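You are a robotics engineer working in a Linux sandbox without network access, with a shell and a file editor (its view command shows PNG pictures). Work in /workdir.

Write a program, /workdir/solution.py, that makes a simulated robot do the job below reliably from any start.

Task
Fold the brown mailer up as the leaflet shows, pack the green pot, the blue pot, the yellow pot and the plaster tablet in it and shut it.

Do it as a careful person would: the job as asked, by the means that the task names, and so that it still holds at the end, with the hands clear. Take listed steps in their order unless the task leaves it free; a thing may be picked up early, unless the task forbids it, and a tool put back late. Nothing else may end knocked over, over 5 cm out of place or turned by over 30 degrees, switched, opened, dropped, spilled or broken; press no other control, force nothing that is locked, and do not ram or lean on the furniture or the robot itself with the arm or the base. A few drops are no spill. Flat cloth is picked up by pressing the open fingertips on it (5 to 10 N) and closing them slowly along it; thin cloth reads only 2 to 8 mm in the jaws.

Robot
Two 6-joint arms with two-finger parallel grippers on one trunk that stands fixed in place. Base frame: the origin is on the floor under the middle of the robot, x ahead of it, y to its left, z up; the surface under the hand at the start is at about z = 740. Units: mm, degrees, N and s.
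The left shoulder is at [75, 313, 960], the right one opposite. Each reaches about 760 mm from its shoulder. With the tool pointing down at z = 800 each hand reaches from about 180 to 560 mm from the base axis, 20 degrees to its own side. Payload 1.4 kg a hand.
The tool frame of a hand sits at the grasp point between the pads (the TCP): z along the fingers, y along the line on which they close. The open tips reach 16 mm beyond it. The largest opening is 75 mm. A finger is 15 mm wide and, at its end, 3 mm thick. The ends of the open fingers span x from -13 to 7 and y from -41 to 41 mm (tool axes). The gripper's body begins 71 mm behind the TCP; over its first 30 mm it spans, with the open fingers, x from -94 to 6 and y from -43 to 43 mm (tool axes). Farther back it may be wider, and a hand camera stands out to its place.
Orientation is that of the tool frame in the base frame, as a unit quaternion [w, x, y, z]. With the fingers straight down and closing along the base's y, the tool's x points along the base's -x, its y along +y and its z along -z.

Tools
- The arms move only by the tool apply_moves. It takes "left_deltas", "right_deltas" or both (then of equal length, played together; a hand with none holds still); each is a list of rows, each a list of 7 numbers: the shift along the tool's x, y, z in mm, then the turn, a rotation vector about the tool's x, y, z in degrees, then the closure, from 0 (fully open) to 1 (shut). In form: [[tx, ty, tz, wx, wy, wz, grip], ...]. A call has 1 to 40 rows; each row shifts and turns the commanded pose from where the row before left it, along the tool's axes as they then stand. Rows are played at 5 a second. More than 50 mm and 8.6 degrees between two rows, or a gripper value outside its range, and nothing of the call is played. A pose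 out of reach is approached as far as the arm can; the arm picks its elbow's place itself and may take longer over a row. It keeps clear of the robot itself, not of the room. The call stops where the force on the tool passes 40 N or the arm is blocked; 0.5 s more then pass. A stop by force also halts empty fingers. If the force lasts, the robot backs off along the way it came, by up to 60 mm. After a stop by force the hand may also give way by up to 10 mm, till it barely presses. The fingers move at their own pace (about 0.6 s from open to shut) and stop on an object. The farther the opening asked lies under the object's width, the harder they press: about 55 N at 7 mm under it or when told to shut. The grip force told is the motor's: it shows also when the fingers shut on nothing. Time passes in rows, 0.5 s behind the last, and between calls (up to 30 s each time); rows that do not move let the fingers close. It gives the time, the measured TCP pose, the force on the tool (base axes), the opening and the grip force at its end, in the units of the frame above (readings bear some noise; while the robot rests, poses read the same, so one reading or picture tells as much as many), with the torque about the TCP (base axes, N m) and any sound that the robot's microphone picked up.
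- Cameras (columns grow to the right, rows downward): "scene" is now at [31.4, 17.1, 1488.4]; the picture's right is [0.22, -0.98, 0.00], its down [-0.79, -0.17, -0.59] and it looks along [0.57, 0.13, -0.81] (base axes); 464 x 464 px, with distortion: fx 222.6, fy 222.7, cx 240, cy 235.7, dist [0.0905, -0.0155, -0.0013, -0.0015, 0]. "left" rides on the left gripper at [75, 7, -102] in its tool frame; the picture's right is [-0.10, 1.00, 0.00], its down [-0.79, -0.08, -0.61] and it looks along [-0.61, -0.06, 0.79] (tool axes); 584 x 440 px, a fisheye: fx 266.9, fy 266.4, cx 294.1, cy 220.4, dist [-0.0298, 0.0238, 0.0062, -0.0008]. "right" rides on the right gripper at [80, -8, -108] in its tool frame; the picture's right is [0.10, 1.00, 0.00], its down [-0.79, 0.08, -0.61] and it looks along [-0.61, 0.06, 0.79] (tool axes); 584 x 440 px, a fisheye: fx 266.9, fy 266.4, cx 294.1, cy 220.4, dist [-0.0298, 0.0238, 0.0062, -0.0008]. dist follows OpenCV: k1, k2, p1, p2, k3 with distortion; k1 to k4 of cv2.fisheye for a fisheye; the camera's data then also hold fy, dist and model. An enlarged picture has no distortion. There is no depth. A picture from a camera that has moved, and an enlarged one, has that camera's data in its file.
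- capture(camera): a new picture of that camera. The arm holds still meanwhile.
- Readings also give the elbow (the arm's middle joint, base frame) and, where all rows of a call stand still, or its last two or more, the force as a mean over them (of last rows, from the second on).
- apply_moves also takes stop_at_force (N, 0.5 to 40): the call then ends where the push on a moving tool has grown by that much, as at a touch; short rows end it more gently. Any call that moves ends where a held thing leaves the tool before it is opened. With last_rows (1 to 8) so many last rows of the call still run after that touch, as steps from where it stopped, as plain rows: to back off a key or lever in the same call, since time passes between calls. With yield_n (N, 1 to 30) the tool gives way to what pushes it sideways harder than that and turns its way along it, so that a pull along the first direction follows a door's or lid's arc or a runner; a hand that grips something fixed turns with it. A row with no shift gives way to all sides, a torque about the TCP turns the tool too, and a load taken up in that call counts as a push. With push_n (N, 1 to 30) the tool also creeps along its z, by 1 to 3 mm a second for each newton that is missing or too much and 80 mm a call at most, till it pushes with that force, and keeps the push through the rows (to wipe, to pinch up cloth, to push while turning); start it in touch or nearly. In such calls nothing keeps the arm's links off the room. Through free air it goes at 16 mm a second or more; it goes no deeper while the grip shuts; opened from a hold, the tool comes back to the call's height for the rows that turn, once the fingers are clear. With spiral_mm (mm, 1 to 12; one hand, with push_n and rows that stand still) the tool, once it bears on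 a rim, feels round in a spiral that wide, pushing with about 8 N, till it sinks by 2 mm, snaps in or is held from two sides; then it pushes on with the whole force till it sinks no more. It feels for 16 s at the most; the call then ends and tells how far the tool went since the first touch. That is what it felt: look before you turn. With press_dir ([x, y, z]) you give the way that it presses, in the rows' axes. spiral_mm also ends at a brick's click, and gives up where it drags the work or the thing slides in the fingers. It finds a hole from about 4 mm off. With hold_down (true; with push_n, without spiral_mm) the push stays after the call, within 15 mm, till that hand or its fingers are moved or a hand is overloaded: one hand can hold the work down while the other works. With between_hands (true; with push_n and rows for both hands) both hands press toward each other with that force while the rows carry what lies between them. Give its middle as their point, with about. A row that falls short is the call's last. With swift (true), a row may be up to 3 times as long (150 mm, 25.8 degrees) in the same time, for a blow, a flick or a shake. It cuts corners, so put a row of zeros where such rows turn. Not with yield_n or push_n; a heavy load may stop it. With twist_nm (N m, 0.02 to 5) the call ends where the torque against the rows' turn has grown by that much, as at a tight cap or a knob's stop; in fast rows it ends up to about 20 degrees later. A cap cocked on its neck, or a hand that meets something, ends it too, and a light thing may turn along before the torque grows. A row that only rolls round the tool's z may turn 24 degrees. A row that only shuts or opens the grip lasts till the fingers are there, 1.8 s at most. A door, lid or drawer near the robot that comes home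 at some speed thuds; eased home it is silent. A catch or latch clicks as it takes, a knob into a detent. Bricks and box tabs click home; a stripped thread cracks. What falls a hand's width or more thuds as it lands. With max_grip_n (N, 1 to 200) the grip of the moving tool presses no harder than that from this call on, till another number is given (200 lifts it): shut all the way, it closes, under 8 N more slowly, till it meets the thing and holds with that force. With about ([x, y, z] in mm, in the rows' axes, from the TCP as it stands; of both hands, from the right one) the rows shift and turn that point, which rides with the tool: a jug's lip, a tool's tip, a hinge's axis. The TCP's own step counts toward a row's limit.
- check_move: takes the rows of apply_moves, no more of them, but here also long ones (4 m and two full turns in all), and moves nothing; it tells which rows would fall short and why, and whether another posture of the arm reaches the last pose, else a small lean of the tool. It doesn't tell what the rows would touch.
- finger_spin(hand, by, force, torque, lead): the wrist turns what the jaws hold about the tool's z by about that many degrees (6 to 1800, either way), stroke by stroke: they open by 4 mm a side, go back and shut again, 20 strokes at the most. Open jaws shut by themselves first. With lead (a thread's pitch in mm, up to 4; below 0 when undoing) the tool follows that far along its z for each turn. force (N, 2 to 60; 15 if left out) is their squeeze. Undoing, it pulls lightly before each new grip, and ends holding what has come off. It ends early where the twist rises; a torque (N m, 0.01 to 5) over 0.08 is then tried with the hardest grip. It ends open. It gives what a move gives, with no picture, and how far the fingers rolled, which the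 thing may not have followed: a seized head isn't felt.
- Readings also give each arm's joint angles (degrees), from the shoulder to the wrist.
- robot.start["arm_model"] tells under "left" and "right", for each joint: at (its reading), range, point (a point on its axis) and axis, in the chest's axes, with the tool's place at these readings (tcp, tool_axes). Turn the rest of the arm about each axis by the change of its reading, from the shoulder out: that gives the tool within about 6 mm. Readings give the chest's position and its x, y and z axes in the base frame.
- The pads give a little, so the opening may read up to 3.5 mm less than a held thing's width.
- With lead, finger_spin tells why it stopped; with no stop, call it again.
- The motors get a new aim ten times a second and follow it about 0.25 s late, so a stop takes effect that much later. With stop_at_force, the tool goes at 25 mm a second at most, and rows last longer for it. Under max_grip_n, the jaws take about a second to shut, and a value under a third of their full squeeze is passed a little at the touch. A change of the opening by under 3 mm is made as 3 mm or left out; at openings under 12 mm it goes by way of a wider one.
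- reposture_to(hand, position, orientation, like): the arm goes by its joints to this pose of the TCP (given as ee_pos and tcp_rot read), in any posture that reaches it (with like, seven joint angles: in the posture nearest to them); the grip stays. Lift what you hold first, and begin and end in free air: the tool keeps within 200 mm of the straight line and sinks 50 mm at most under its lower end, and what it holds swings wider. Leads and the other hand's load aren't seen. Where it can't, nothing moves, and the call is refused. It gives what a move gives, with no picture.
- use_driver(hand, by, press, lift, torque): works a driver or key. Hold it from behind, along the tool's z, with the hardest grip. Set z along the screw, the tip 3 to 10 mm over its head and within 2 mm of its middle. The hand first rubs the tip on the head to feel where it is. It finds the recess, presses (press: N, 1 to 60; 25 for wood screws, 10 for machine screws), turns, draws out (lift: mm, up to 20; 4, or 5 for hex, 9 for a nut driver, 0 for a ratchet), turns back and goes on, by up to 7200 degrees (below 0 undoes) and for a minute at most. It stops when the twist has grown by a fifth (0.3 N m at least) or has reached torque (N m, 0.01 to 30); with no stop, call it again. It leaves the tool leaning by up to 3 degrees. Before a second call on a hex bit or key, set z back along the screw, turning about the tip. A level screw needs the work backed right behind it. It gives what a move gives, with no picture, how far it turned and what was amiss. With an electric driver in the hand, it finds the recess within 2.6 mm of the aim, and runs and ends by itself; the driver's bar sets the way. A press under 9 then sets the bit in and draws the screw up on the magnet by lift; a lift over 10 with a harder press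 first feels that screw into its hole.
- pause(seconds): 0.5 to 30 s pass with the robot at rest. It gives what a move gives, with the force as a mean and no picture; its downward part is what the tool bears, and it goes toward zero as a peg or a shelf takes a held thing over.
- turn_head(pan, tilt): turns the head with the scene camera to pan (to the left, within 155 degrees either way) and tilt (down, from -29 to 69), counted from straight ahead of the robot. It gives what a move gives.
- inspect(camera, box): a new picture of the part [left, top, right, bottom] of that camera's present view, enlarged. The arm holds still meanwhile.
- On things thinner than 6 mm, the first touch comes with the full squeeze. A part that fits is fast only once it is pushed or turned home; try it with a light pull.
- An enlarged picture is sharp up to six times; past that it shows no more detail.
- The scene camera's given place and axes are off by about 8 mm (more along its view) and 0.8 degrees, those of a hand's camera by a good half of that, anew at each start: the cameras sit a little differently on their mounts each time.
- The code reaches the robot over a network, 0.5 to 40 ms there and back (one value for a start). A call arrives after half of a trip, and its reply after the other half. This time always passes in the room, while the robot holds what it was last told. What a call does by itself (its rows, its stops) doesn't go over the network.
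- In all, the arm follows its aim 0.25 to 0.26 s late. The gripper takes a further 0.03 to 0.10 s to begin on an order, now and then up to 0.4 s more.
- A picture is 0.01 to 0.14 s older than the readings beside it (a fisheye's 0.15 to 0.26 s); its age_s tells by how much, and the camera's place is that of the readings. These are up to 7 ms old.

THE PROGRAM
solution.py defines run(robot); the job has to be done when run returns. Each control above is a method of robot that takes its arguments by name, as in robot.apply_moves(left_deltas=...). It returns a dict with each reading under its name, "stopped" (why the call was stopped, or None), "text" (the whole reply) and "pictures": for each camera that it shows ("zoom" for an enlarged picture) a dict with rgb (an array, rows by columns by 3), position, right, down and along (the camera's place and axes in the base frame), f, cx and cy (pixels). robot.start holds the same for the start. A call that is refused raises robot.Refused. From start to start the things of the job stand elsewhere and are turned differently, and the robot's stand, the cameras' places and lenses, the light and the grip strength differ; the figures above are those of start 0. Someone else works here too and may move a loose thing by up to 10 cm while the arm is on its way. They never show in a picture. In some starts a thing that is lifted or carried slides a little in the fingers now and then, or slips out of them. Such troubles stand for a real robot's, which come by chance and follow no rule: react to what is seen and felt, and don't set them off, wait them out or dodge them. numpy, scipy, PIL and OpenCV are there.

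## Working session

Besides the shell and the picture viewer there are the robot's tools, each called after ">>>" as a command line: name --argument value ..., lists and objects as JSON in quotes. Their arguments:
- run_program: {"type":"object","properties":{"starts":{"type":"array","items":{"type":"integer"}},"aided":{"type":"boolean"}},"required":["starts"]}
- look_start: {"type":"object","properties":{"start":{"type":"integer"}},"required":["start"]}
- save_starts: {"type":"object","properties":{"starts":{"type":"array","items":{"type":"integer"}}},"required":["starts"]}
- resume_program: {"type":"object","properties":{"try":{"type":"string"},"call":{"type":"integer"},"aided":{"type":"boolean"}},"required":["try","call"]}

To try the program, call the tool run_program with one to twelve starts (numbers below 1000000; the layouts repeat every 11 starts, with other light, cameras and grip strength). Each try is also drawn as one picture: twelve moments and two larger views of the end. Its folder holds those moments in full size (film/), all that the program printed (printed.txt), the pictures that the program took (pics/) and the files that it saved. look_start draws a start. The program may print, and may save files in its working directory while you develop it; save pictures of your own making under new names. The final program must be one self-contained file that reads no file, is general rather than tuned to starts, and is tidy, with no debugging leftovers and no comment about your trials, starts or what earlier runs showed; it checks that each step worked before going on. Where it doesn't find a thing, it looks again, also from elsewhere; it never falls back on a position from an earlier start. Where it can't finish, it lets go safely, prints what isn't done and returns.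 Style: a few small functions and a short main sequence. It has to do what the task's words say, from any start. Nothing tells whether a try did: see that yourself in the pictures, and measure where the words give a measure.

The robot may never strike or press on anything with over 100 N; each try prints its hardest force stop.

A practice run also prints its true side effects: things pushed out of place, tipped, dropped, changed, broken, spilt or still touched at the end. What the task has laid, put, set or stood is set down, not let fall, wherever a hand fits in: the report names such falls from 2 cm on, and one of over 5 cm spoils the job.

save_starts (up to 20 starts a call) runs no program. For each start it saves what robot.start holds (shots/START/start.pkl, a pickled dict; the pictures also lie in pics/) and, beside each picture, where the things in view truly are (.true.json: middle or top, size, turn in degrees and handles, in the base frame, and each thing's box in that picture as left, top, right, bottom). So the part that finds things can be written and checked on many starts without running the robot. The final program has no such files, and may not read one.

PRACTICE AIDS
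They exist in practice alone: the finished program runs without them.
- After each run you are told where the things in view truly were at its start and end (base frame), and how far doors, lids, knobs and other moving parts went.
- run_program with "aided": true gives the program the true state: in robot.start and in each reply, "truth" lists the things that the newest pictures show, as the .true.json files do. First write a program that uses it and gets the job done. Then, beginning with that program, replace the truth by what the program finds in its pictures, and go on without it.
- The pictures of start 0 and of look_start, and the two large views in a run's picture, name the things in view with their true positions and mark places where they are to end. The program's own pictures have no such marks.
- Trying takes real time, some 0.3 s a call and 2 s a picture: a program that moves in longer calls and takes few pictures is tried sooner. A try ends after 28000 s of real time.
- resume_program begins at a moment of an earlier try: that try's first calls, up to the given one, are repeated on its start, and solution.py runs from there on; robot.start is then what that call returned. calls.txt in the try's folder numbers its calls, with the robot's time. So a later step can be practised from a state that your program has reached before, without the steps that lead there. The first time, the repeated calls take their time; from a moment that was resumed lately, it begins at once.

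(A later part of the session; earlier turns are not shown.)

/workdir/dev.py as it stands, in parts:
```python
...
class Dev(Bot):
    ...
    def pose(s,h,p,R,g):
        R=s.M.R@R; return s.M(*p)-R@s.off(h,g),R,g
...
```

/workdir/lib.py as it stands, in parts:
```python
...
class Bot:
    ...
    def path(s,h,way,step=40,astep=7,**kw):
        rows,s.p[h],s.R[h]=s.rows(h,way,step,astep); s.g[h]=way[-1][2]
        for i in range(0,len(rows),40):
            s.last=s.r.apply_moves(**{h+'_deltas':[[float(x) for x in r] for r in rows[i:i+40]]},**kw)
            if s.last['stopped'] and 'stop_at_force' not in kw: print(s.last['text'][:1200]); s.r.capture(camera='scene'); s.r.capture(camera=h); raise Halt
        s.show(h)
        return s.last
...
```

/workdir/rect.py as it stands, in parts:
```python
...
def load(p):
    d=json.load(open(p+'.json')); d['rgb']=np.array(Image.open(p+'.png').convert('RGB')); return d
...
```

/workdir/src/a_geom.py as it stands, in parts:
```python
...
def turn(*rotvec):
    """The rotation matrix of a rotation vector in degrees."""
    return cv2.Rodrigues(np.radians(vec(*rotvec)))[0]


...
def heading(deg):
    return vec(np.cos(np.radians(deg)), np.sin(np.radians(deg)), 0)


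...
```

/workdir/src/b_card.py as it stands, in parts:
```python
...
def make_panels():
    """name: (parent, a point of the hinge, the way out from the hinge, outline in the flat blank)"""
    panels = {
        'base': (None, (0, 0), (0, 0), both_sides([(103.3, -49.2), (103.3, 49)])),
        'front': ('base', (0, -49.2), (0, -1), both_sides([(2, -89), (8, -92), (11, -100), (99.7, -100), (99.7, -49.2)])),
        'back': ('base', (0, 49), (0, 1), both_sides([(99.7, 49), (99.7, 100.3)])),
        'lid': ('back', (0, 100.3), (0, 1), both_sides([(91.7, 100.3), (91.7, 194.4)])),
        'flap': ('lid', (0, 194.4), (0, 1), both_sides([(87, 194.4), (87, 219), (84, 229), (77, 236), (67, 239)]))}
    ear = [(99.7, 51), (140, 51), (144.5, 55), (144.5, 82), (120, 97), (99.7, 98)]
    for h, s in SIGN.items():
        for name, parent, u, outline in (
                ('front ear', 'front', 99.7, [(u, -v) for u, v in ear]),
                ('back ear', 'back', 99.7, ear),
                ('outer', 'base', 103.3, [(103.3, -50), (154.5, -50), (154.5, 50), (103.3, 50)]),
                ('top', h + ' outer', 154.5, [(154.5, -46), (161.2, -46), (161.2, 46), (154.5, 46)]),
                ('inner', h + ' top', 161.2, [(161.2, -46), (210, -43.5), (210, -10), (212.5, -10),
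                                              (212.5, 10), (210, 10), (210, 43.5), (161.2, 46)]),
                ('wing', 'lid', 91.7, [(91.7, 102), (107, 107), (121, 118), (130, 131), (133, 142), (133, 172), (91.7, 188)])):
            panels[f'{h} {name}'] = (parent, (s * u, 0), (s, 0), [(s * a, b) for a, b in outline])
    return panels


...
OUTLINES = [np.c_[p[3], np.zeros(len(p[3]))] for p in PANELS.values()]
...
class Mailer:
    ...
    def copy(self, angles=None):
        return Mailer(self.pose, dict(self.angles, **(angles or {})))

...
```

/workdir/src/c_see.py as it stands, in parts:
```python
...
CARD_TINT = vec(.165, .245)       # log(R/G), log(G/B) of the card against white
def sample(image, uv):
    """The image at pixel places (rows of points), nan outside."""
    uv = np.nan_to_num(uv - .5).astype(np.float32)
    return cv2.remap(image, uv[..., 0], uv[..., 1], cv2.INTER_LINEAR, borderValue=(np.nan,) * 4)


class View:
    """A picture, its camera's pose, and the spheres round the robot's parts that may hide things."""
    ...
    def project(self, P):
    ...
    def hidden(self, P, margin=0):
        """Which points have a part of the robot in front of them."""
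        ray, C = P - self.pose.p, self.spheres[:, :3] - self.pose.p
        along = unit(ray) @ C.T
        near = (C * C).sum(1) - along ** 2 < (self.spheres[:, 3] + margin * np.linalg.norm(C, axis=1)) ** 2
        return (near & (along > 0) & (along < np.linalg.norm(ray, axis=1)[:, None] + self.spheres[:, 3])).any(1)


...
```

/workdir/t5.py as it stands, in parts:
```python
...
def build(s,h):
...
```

```bash
cd /workdir; ls runs | tr '\n' ' '; ls runs/067_start0 runs/067_start0/pics | head -40; python3 - <<'E'
import json,glob,pickle,numpy as np
np.set_printoptions(precision=2,suppress=True,linewidth=200)
for i in range(11):
    t=json.load(open(f'shots/{i}/pics/000_scene.true.json'))
    print(i,[(x['name'],x.get('centre'),x.get('size')) for x in t['things'] if x['name'] in('green pot','brown mailer')], list(t.keys()))
print([ (x['name'],x.get('centre'),x.get('size')) for x in t['things']])
from t5 import *
for s in(0,1,8):
    for h in(L,R):
        D=build(s,h); lag=np.array([x['q']-x['qc'] for x in D]); print(s,h,'mean',lag.mean(0),'sd',lag.std(0),'max',lag.max(0),'min',lag.min(0))
E
```

```text
002_start0 003_start0 004_start0 005_start0 006_start0 007_start0 008_start0 009_start0 010_start0 011_start0 012_start0 013_start0 014_start0 015_start0 016_start0 017_start0 018_start0 019_start0 020_start0 021_start0 022_start0 023_start0 024_start0 025_start0 026_start0 027_start0 028_start0 029_start0 030_start0 031_start0 032_start0 033_start0 034_start0 035_start0 036_start0 037_start0 038_start0 039_start0 040_start0 041_start0 042_start0 043_start0 044_start0 045_start0 046_start0 047_start0 048_start0 049_start0 050_start0 051_start0 052_start0 053_start0 054_start0 055_start0 056_start0 057_start0 058_start0 059_start0 060_start0 061_start0 062_start0 063_start0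 064_start0 065_start0 066_start0 067_start0 068_start0 068_start1 068_start8 runs/067_start0:
calls.txt
film
film.png
pics
printed.txt
solution.py

runs/067_start0/pics:
397_right.json
397_right.png
398_scene.json
398_scene.png
399_zoom.json
399_zoom.png
400_zoom.json
400_zoom.png
402_right.json
402_right.png
403_scene.json
403_scene.png
404_zoom.json
404_zoom.png
405_zoom.json
405_zoom.png
407_right.json
407_right.png
408_scene.json
408_scene.png
409_zoom.json
409_zoom.png
410_zoom.json
410_zoom.png
412_scene.json
412_scene.png
413_zoom.json
413_zoom.png
414_zoom.json
414_zoom.png
417_scene.json
0 [('brown mailer', [416.0, 61.0, 741.0], [206.0, 98.0, 3.0]), ('green pot', [593.0, 257.0, 754.0], [36.0, 36.0, 28.0])] ['time_s', 'things']
1 [('brown mailer', [437.0, 119.0, 741.0], [206.0, 98.0, 3.0]), ('green pot', [666.0, 391.0, 754.0], [36.0, 36.0, 28.0])] ['time_s', 'things']
2 [('brown mailer', [436.0, 67.0, 741.0], [206.0, 98.0, 3.0]), ('green pot', [342.0, 322.0, 754.0], [36.0, 36.0, 28.0])] ['time_s', 'things']
3 [('brown mailer', [546.0, 142.0, 741.0], [206.0, 98.0, 3.0]), ('green pot', [653.0, 344.0, 754.0], [36.0, 36.0, 28.0])] ['time_s', 'things']
4 [('brown mailer', [490.0, 81.0, 741.0], [206.0, 98.0, 3.0]), ('green pot', [663.0, 235.0, 754.0], [36.0, 36.0, 28.0])] ['time_s', 'things']
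5 [('brown mailer', [441.0, -25.0, 741.0], [206.0, 98.0, 3.0]), ('green pot', [515.0, 218.0, 754.0], [36.0, 36.0, 28.0])] ['time_s', 'things']
6 [('brown mailer', [400.0, -26.0, 741.0], [206.0, 98.0, 3.0]), ('green pot', [348.0, 265.0, 754.0], [36.0, 36.0, 28.0])] ['time_s', 'things']
7 [('brown mailer', [482.0, 59.0, 741.0], [206.0, 98.0, 3.0]), ('green pot', [510.0, 243.0, 754.0], [36.0, 36.0, 28.0])] ['time_s', 'things']
8 [('brown mailer', [362.0, 94.0, 741.0], [206.0, 98.0, 3.0]), ('green pot', [274.0, 293.0, 754.0], [36.0, 36.0, 28.0])] ['time_s', 'things']
9 [('brown mailer', [374.0, 130.0, 741.0], [206.0, 98.0, 3.0]), ('green pot', [277.0, 379.0, 754.0], [36.0, 36.0, 28.0])] ['time_s', 'things']
10 [('brown mailer', [557.0, -10.0, 741.0], [206.0, 98.0, 3.0]), ('green pot', [452.0, 253.0, 754.0], [36.0, 36.0, 28.0])] ['time_s', 'things']
[('brown mailer', [557.0, -10.0, 741.0], [206.0, 98.0, 3.0]), ('green pot', [452.0, 253.0, 754.0], [36.0, 36.0, 28.0]), ('brown mailer inside', None, [162.0, 71.0]), ('blue pot', [337.0, 216.0, 754.0], [36.0, 36.0, 28.0]), ('yellow pot', [463.0, -281.0, 754.0], [36.0, 36.0, 28.0]), ('plaster tablet', [375.0, -225.0, 750.0], [48.0, 32.0, 20.0]), ('tall blue weir', [500.0, -500.0, 784.0], [5.0, 94.0, 76.0]), ('middle yellow weir', [500.0, -540.0, 779.0], [5.0, 94.0, 66.0]), ('brown mailer tuck flap', [367.0, 95.0, 741.0], None), ('low green weir', [500.0, -460.0, 774.0], [5.0, 94.0, 56.0]), ('trap lid', [388.0, -695.0, 753.0], [194.0, 152.0, 27.0]), ('brown mailer lid', [428.0, 61.0, 741.0], None), ('brown mailer right lid wing', [481.0, 158.0, 741.0], None), ('brown mailer left lid wing', [374.0, -35.0, 741.0], None), ('brown mailer back wall', [492.0, 26.0, 741.0], None), ('brown mailer right back ear', [552.0, 131.0, 741.0], None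)]
{'at': [-42.02, 23.56, 0.0, 82.16, 73.58, 90.66, -41.82], 'range': [[-148.0, 173.0], [-88.0, 118.0], [0.0, 0.0], [2.0, 175.0], [-88.0, 88.0], [2.0, 178.0], [-118.0, 118.0]], 'point': [[60.0, 300.0, -40.9], [74.9, 313.4, 0.0], [74.9, 313.4, 0.0], [153.3, 384.0, 242.0], [340.6, 552.7, 233.3], [370.6, 579.8, 159.8], [341.3, 554.0, 124.0]], 'axis': [[0.0, 0.0, -1.0], [-0.6693, 0.743, 0.0], [0.0, 0.0, 0.0], [-0.6693, 0.743, 0.0], [-0.6693, 0.743, 0.0], [0.7429, 0.6693, 0.0122], [-0.0014, -0.0167, 0.9999]], 'slides': [False, False, False, False, False, False, False], 'tcp': [297.5, 556.0, -7.0], 'tool_axes': [[-1.0, -0.0035, -0.0014], [-0.0035, 0.9999, 0.0167], [0.0014, 0.0167, -0.9999]]}
0 left mean [ 0.    0.11 -0.06  0.26 -0.1   0.14] sd [0.25 0.72 0.61 0.47 0.39 0.37] max [0.39 1.28 1.27 0.81 0.69 0.8 ] min [-0.37 -1.23 -0.96 -0.92 -0.56 -0.4 ]
0 right mean [-0.    0.02  0.28  0.   -0.04 -0.13] sd [0.18 0.99 0.8  0.55 0.49 0.33] max [0.25 1.37 2.   0.97 0.66 0.49] min [-0.33 -1.55 -0.86 -1.15 -0.9  -0.52]
1 left mean [-0.04  0.16  0.23 -0.18 -0.12  0.  ] sd [0.16 0.85 0.71 0.5  0.43 0.4 ] max [0.24 1.35 1.45 0.56 0.58 0.61] min [-0.21 -1.08 -0.72 -1.1  -0.64 -0.46]
1 right mean [-0.05 -0.28  0.59 -0.18  0.08  0.17] sd [0.23 0.89 0.66 0.46 0.44 0.38] max [0.35 1.05 1.85 0.57 0.66 0.85] min [-0.4  -1.59 -0.46 -0.96 -0.59 -0.46]
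8 left mean [ 0.1   0.08  0.    0.08 -0.06  0.13] sd [0.18 0.77 0.62 0.64 0.53 0.43] max [0.37 0.91 1.28 1.06 0.68 0.72] min [-0.2  -1.14 -0.76 -0.84 -0.82 -0.42]
8 right mean [ 0.09 -0.11  0.35 -0.22 -0.03  0.1 ] sd [0.26 0.65 0.56 0.41 0.46 0.35] max [0.53 0.81 1.14 0.36 0.71 0.66] min [-0.24 -0.79 -0.48 -1.   -0.61 -0.35]
```

View /workdir/m.png

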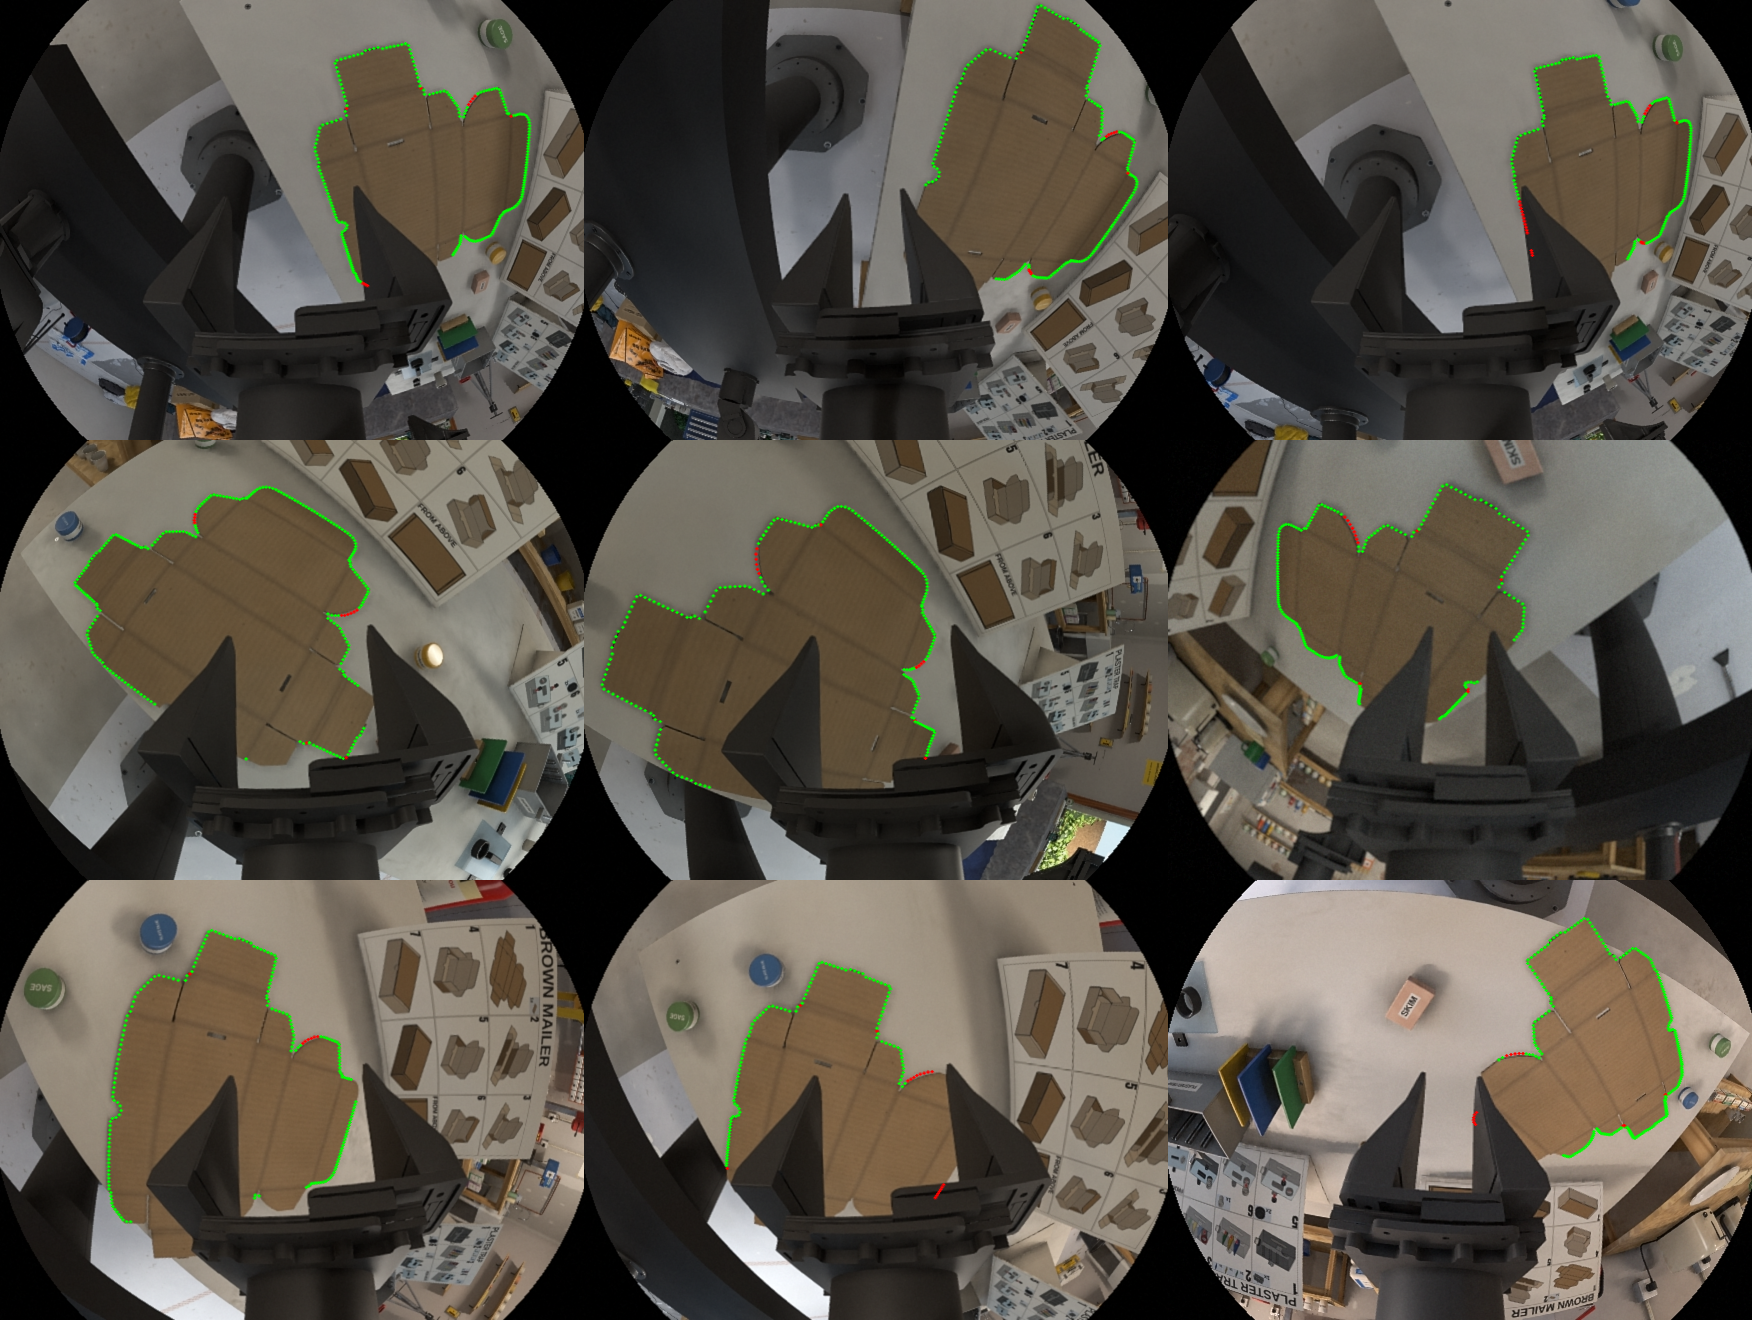

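```bash
cd /workdir; cat > t6.py <<'E'
import sys; sys.path.insert(0,'src')
from c_see import *
import pickle
np.set_printoptions(precision=1,suppress=True,linewidth=200)
res=pickle.load(open('camfit.pkl','rb')); C={s:pickle.load(open(f'runs/068_start{s}/calib.pkl','rb'))[1] for s in(0,1,8)}
acc=np.zeros((800,1000)); cnt=acc.copy()
gx,gy=np.meshgrid(np.arange(1000)/2-250,np.arange(800)/2-140)
for (s,h,i,q1,q,T,mount,cam,H,ng,n,P,o,e,w0,mp) in res:
    v=View(C[s][i][1]['pictures'][h],cam); G=mp(np.stack([gx,gy,0*gx+1.5],-1)); uv=v.project(G)
    li=sample(v.light,uv); b=sample(v.brown,uv); d=np.linalg.norm(G-cam.p,axis=-1); steep=(cam.p[2]-740)/d
    from t2 import own
    v.spheres=own(cam@mount.inv(),75 if i%4 else 30); hid=v.hidden(G[::8,::8].reshape(-1,3),.06).reshape(100,125); hid=cv2.resize(hid.astype(np.uint8),(1000,800),interpolation=0)>0
    w=np.isfinite(b)*(~hid)*(steep>.8)*(300/d)**4; acc+=np.nan_to_num(b)*w; cnt+=w
im=np.clip(acc/(cnt+1e-6),0,1.2)/1.2; im=cv2.cvtColor((255-im*200).astype(np.uint8),cv2.COLOR_GRAY2BGR); im=cv2.resize(im,None,fx=2,fy=2)
for O in OUTLINES: cv2.polylines(im,[np.int32(((O[:,:2]+(250,140))*4+.5)*8)],True,(0,0,255),1,cv2.LINE_AA,3)
cv2.imwrite('m.png',im[::-1][60:1480,900:1900])
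im=[C[0][i][1]['pictures'][C[0][i][0]]['rgb'][150:400,130:470] for i in(3,4,19,20)]
im=[cv2.resize((255*(x/255.)**.5).astype(np.uint8),None,fx=2,fy=2,interpolation=cv2.INTER_CUBIC) for x in im]
cv2.imwrite('m2.png',np.vstack([np.hstack(im[:2]),np.hstack(im[2:])])[...,::-1])
E
python3 t6.py
```

```text
(no output)
```

View /workdir/m.png

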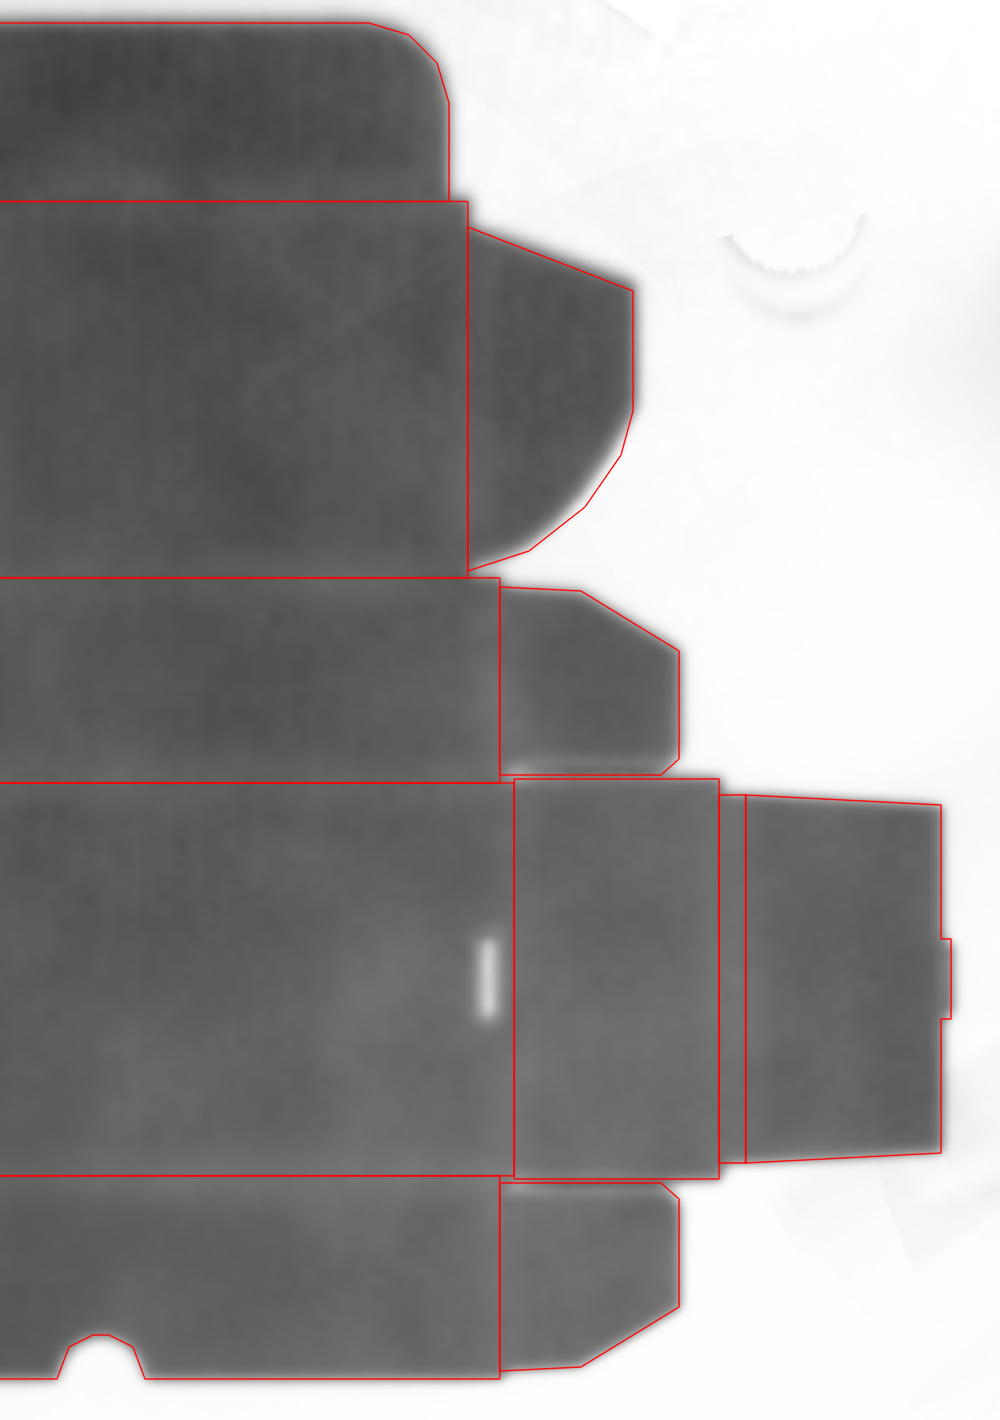

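View /workdir/m2.png

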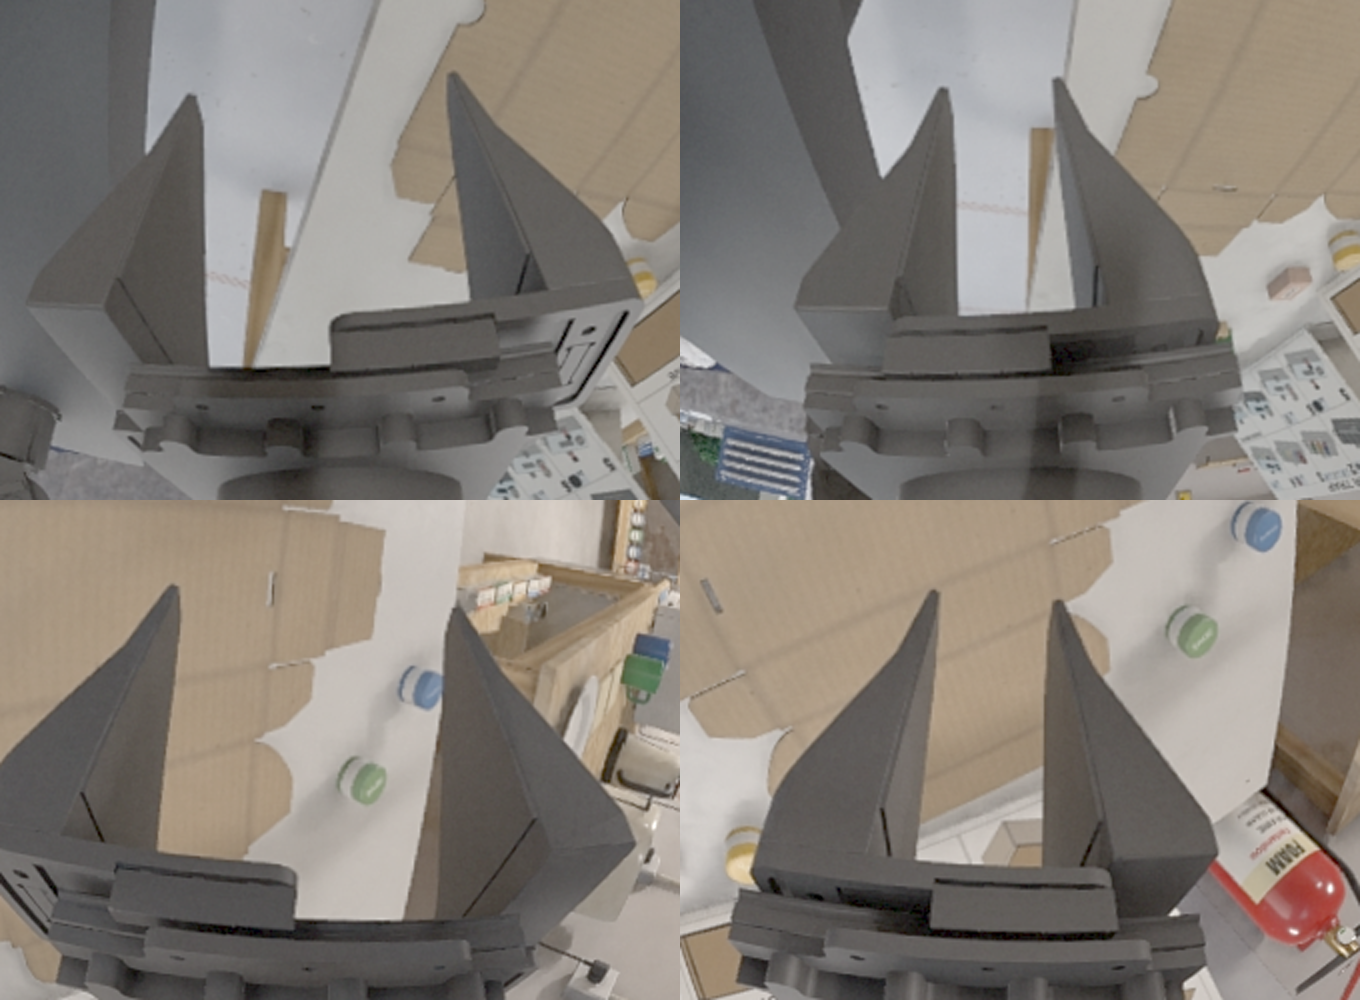

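```bash
cd /workdir; python3 - <<'E'
import re
s=open('src/b_card.py').read()
s=s.replace("[(91.7, 102), (107, 107), (121, 118), (130, 131), (133, 142), (133, 172), (91.7, 188)]","[(91.7, 103), (107, 109), (119, 119), (128, 132), (133, 146), (133, 174), (91.7, 189)]").replace("(84, 229), (77, 236), (67, 239)","(84, 230), (77, 237), (67, 240)")
open('src/b_card.py','w').write(s)
E
cat > t6.py <<'E'
import sys; sys.path.insert(0,'src')
from c_see import *
import pickle
gx,gy=np.meshgrid(np.arange(880,130,-2.5),np.arange(620,-620,-2.5),indexing='ij'); G=np.stack([gx,gy,0*gx+740],-1); ims=[]
for s in range(11):
    st=pickle.load(open(f'shots/{s}/start.pkl','rb')); v=View(st['pictures']['scene']); im=sample(v.lens['rgb'].astype(np.float32),v.project(G)); ims.append(np.nan_to_num(im).astype(np.uint8))
    print(s,st['head pan, tilt'],v.lens['position'],v.lens['f'],v.lens['rgb'].shape)
ims.append(ims[0]*0)
cv2.imwrite('m.png',np.vstack([np.hstack(ims[i:i+3]) for i in range(0,12,3)])[...,::-1])
E
python3 t6.py
```

```text
Traceback (most recent call last):
  File "/workdir/t6.py", line 6, in <module>
    st=pickle.load(open(f'shots/{s}/start.pkl','rb')); v=View(st['pictures']['scene']); im=sample(v.lens['rgb'].astype(np.float32),v.project(G)); ims.append(np.nan_to_num(im).astype(np.uint8))
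                                                                                                                                   ~~~~~~~~~^^^
  File "/workdir/src/c_see.py", line 39, in project
    k1, k2, p1, p2, k3 = c.get('dist') or [0] * 5
                         ^^^^^^^^^^^^^^^^^^^^^^^^
ValueError: The truth value of an array with more than one element is ambiguous. Use a.any() or a.all()
```

View /workdir/m.png

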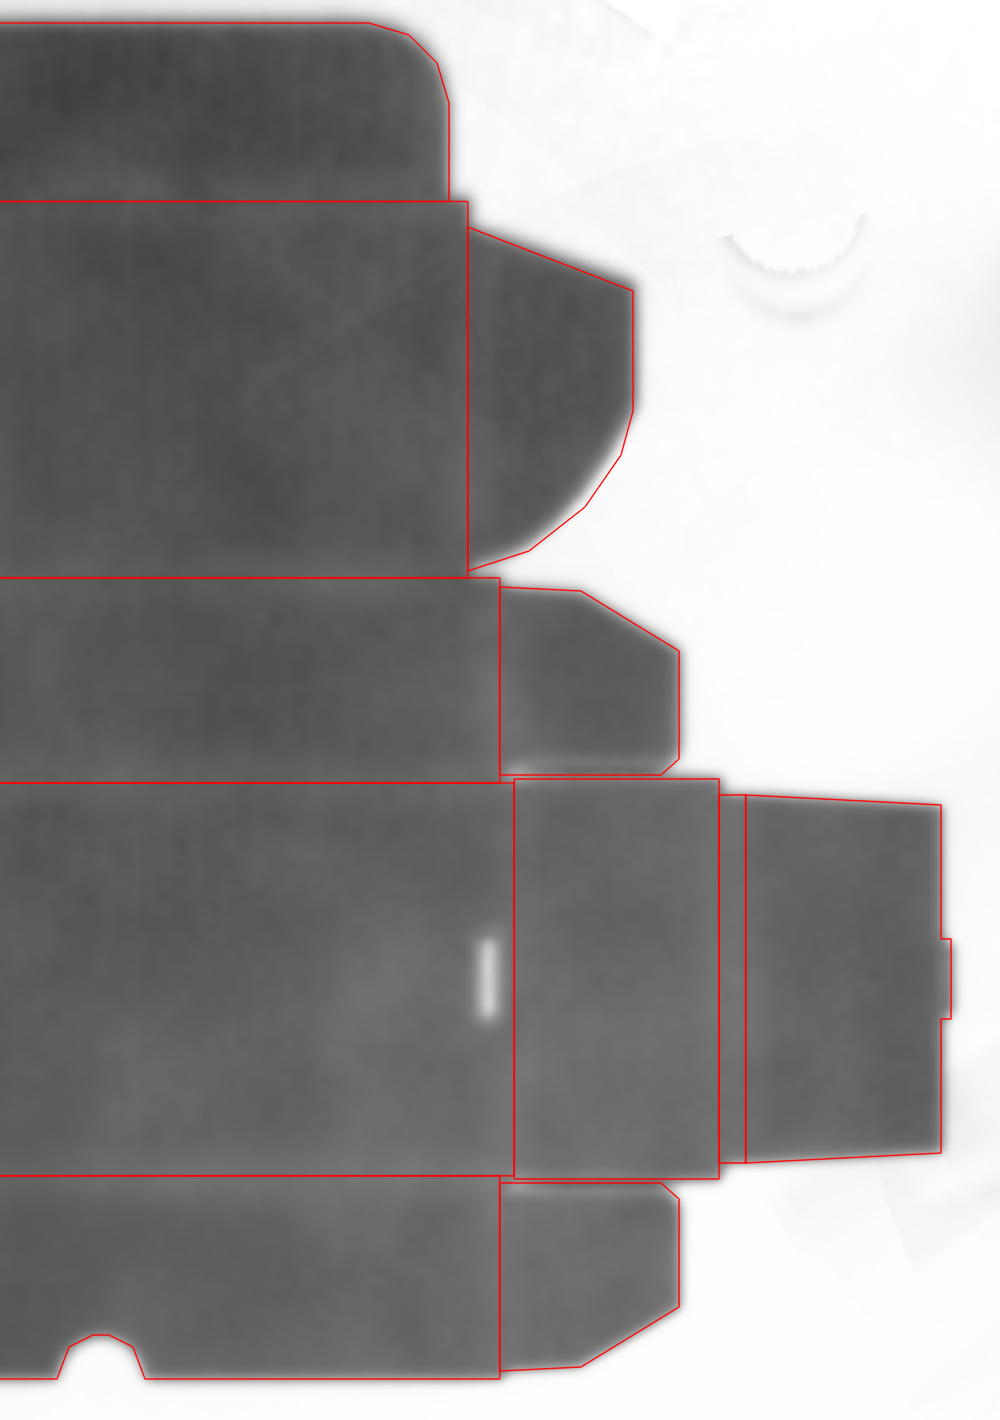

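```bash
cd /workdir; sed -i "s/c.get('dist') or \[0\] \* 5/c.get('dist', [0] * 5)/" src/c_see.py; python3 t6.py
```

```text
0 [12.5, 54.0] [  31.4   17.1 1488.4] 222.6 (464, 464, 3)
1 [7.9, 57.4] [  28.5   10.3 1483.9] 210.6 (464, 464, 3)
2 [6.5, 59.9] [  25.5    8.1 1480.6] 218.2 (464, 464, 3)
3 [4.9, 53.6] [  33.5    6.8 1489. ] 187.8 (464, 464, 3)
4 [3.3, 49.4] [  38.3    4.8 1495. ] 213.6 (464, 464, 3)
5 [-13.8, 61.8] [  21.5  -16.6 1478.2] 181.7 (464, 464, 3)
6 [-11.3, 63.6] [  19.9  -13.1 1476.2] 160.8 (464, 464, 3)
7 [-13.2, 54.8] [  30.3  -18.  1487.4] 183.3 (464, 464, 3)
8 [3.5, 61.4] [  23.8    4.3 1478.8] 223.7 (464, 464, 3)
9 [12.4, 63.5] [  19.7   14.4 1476.3] 226.5 (464, 464, 3)
10 [2.2, 60.9] [  24.6    2.7 1479.4] 222.0 (464, 464, 3)
```

View /workdir/m.png

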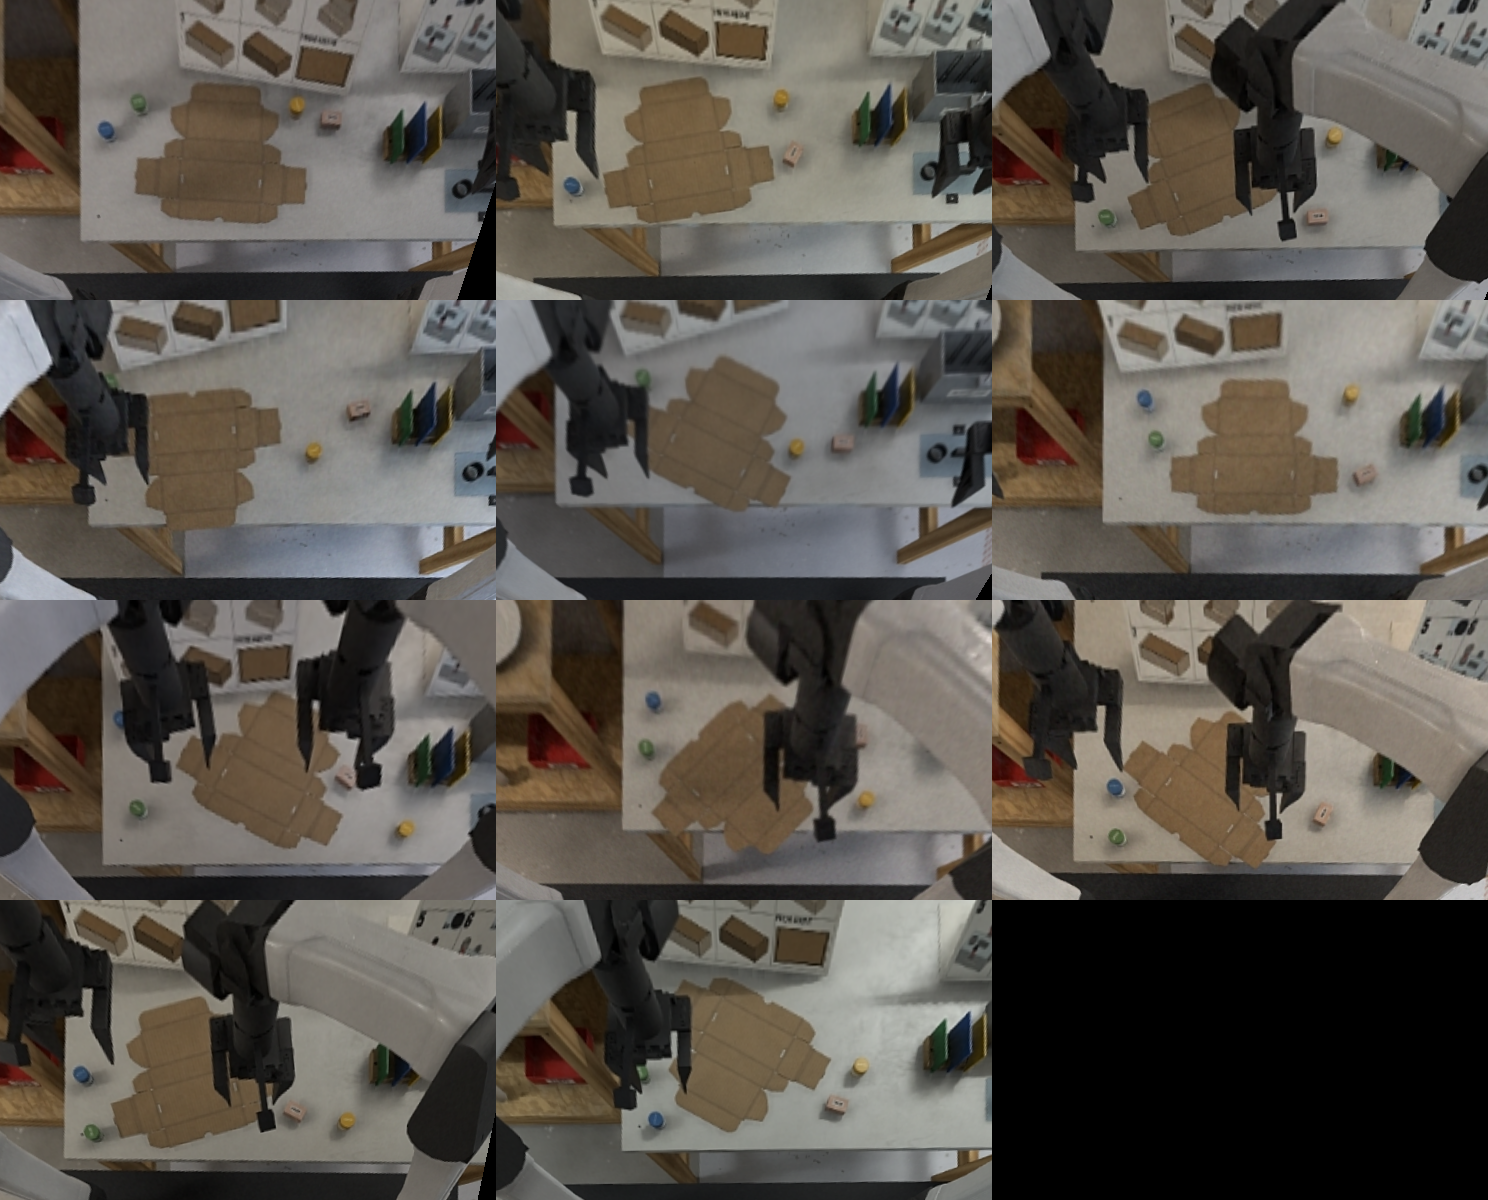

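```bash
cd /workdir; cat > t6.py <<'E'
from t5 import *
rows={}
for s in(0,1,8):
    for h in(L,R):
        D=build(s,h); qc=np.array([x['qc'] for x in D]); lag=np.array([x['q']-x['qc'] for x in D])[1:]; dq=np.diff(qc,axis=0); d=np.sign(dq)*(abs(dq)>3); tau=np.array([x['tau'] for x in D])[1:]
        out=[]
        for j in range(6):
            k=d[:,j]!=0; A=np.c_[np.ones(k.sum()),-d[k,j]]; c=np.linalg.lstsq(A,lag[k,j],rcond=None)[0]; out.append([*c,np.std(lag[k,j]-A@c)])
        out=np.array(out); print(s,h,'bias',out[:,0],'fric',out[:,1],'sd',out[:,2])
        if s==0 and h==R:
            for a,b,t in zip(dq,lag,tau): print('   ',a.round(),b,t)
E
python3 t6.py | tail -n +2
```

```text
0 left bias [ 0.04  0.01  0.    0.15 -0.01  0.15] fric [0.21 0.71 0.55 0.43 0.38 0.34] sd [0.13 0.26 0.29 0.25 0.17 0.2 ]
0 right bias [-0.07 -0.08  0.33 -0.04 -0.04 -0.07] fric [0.18 0.93 0.6  0.49 0.54 0.33] sd [0.06 0.31 0.5  0.37 0.14 0.1 ]
    [ -8.  17. -31.  17.  -7.  11.] [ 0.08 -1.35  1.6  -0.9   0.29 -0.35] [ 0.    4.71  2.53  0.01  0.22 -0.05]
    [ -0. -11.  19.  -3. -14. -12.] [ 0.19  1.   -0.62  0.65  0.55  0.4 ] [ 0.    4.27  2.35 -0.16  0.36 -0.09]
    [-16.  13. -10.   1. -27.   5.] [ 0.08 -0.87  0.43 -0.13  0.49 -0.37] [ 0.    4.52  2.28 -0.22  0.64 -0.17]
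    [ 10. -18.  15. -16.  31.  40.] [-0.26  0.82 -0.06  0.05 -0.59 -0.38] [ 0.    4.57  2.82  0.32  0.43 -0.1 ]
    [ -2.  -5.  15. -20.   5.  41.] [ 0.19  0.95 -0.37  0.48 -0.56 -0.28] [ 0.    4.7   3.12  0.7   0.37 -0.09]
    [ 23.  -5.   3.  19.  16. -97.] [-0.18  0.61  0.17 -0.11 -0.32  0.49] [0.   3.84 2.45 0.01 0.01 0.  ]
    [-20.  -6.  13.   3.  -1. -59.] [ 0.13  0.54 -0.04 -0.56  0.14  0.18] [ 0.    3.36  2.2  -0.14 -0.21  0.01]
    [  8.  36. -64.  14.   2. 122.] [-0.23 -0.79  0.43 -0.15 -0.11 -0.42] [ 0.    5.12  2.82  0.32  0.17 -0.05]
    [-13. -13.  20.  -9. -28.  22.] [ 0.09  1.37 -0.86  0.71  0.5  -0.43] [ 0.    4.9   2.9   0.38  0.5  -0.06]
    [ 18.   4.  -6.  11.  17. -95.] [-0.33 -0.89  0.72 -0.35 -0.54  0.17] [ 0.    4.55  2.5  -0.02  0.09 -0.03]
    [ -4. -33.  63. -32.  27. -84.] [ 0.06  0.37  0.1   0.06 -0.9   0.1 ] [ 0.    3.28  2.41  0.2  -0.47  0.04]
    [  8.  11. -18.  -1. -21. 128.] [-0.27 -0.63  0.37  0.22  0.51 -0.37] [ 0.    3.92  2.63  0.28  0.16 -0.05]
    [ -3.  24. -49.  35.   1.   6.] [ 0.25 -1.55  2.   -1.15 -0.26 -0.52] [ 0.    4.68  2.58  0.06  0.18 -0.03]
    [-13.  -6.   8. -13. -19.  -4.] [ 0.04  0.8  -0.01  0.24  0.66  0.21] [ 0.    4.78  2.78  0.26  0.38 -0.1 ]
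    [ -4. -11.  27. -30.   8.  60.] [ 0.09  1.17 -0.77  0.97 -0.61 -0.52] [ 0.    4.86  3.22  0.79  0.33 -0.11]
1 left bias [ 0.02 -0.    0.4  -0.22 -0.06  0.04] fric [0.17 0.87 0.7  0.5  0.4  0.38] sd [0.05 0.23 0.23 0.23 0.14 0.09]
1 right bias [ 0.04 -0.05  0.46 -0.09  0.08  0.09] fric [0.22 0.85 0.4  0.37 0.45 0.38] sd [0.09 0.31 0.53 0.28 0.13 0.13]
8 left bias [ 0.07 -0.03  0.15  0.16 -0.07  0.12] fric [0.16 0.77 0.61 0.63 0.52 0.4 ] sd [0.09 0.19 0.2  0.19 0.13 0.14]
8 right bias [ 0.11  0.05  0.33 -0.3   0.    0.13] fric [0.25 0.66 0.57 0.4  0.43 0.34] sd [0.09 0.1  0.19 0.2  0.16 0.11]
```

```bash
cd /workdir; cat > t6.py <<'E'
import sys; sys.path.insert(0,'src')
from c_see import *
import pickle,json
np.set_printoptions(precision=2,suppress=True,linewidth=200)
res=pickle.load(open('camfit.pkl','rb')); C={s:pickle.load(open(f'runs/068_start{s}/calib.pkl','rb')) for s in(0,1,8)}
N=['green pot','blue pot','yellow pot','plaster tablet','low green weir','tall blue weir','middle yellow weir']; out={n:[] for n in N}; crops={n:[] for n in N}
def add(v,t,src):
    n=t['name']; c=np.array(t['centre'],float); top=c+[0,0,t['size'][2]/2] if 'weir' not in n else c
    if 'weir' in n: pts=top+[[0,0,0],[10,0,0],[-10,0,0],[0,0,10]]
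    elif 'pot' in n: pts=top+[heading(a)*10 for a in range(0,360,45)]
    else: pts=top+np.array([[a*19,b*12,0] for a in(-1,0,1) for b in(-1,1)])@turn(0,0,t['yaw']).T
    uv=v.project(pts)[None]; ti=np.nanmedian(sample(v.tint,uv)[0],0); li=np.nanmedian(sample(v.light,uv))
    wl=np.median(v.light[(v.light>np.log(95))&(np.abs(v.tint).max(2)<.1)])
    u=v.project(top).astype(int)
    if np.isfinite(li) and np.abs(ti).max()>.12 and np.abs(ti-CARD_TINT).max()>.08:
        out[n].append([*ti,li-wl,src])
        if src and 30<u[0]<550 and 30<u[1]<410: crops[n].append((np.linalg.norm(top-v.pose.p),v.lens['rgb'][u[1]-30:u[1]+30,u[0]-30:u[0]+30]))
for s in range(11):
    st=pickle.load(open(f'shots/{s}/start.pkl','rb')); T=json.load(open(f'shots/{s}/pics/000_scene.true.json'))['things']
    if s in C:
        for (s_,h,i,q1,q,_,mount,cam,*_) in res:
            if s_==s:
                v=View(C[s][1][i][1]['pictures'][h],cam)
                for t in T:
                    if t['name'] in N: add(v,t,1)
for n in N:
    a=np.array(out[n]); print(n,len(a),np.percentile(a[:,:3],[10,30,50,70,90],axis=0).T.tolist().__repr__()[:0],*np.percentile(a[:,:3],[10,30,50,70,90],axis=0).T)
rows=[]
for n in N[:4]:
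    c=sorted(crops[n],key=lambda x:x[0])[:20:2]; rows.append(np.hstack([cv2.resize(x[1],None,fx=2.5,fy=2.5,interpolation=cv2.INTER_CUBIC) for x in c]))
cv2.imwrite('m.png',np.vstack(rows)[...,::-1])
E
python3 t6.py 2>/dev/null
```

```text
green pot 54  [-0.25 -0.23 -0.2  -0.18 -0.16] [0.25 0.29 0.32 0.33 0.36] [-0.43 -0.39 -0.33 -0.29 -0.26]
blue pot 52  [-0.39 -0.36 -0.31 -0.25 -0.19] [-0.38 -0.36 -0.33 -0.29 -0.25] [-0.62 -0.57 -0.54 -0.5  -0.43]
yellow pot 52  [0.15 0.16 0.19 0.2  0.22] [0.36 0.48 0.7  0.79 0.91] [-0.21 -0.14 -0.11 -0.06  0.  ]
plaster tablet 43  [0.12 0.13 0.15 0.16 0.17] [0.05 0.06 0.07 0.09 0.1 ] [-0.17 -0.14 -0.12 -0.11 -0.07]
low green weir 19  [-0.67 -0.64 -0.57 -0.55 -0.41] [0.3  0.41 0.43 0.45 0.45] [-1.05 -0.91 -0.85 -0.75 -0.71]
tall blue weir 15  [-0.67 -0.65 -0.64 -0.6  -0.51] [-0.23  0.09  0.22  0.4   0.42] [-1.55 -1.21 -0.72 -0.62 -0.6 ]
middle yellow weir 14  [-0.62 -0.61 -0.58 -0.55 -0.51] [-0.53 -0.48 -0.43 -0.15  0.05] [-1.48 -1.24 -1.2  -1.09 -0.73]
```

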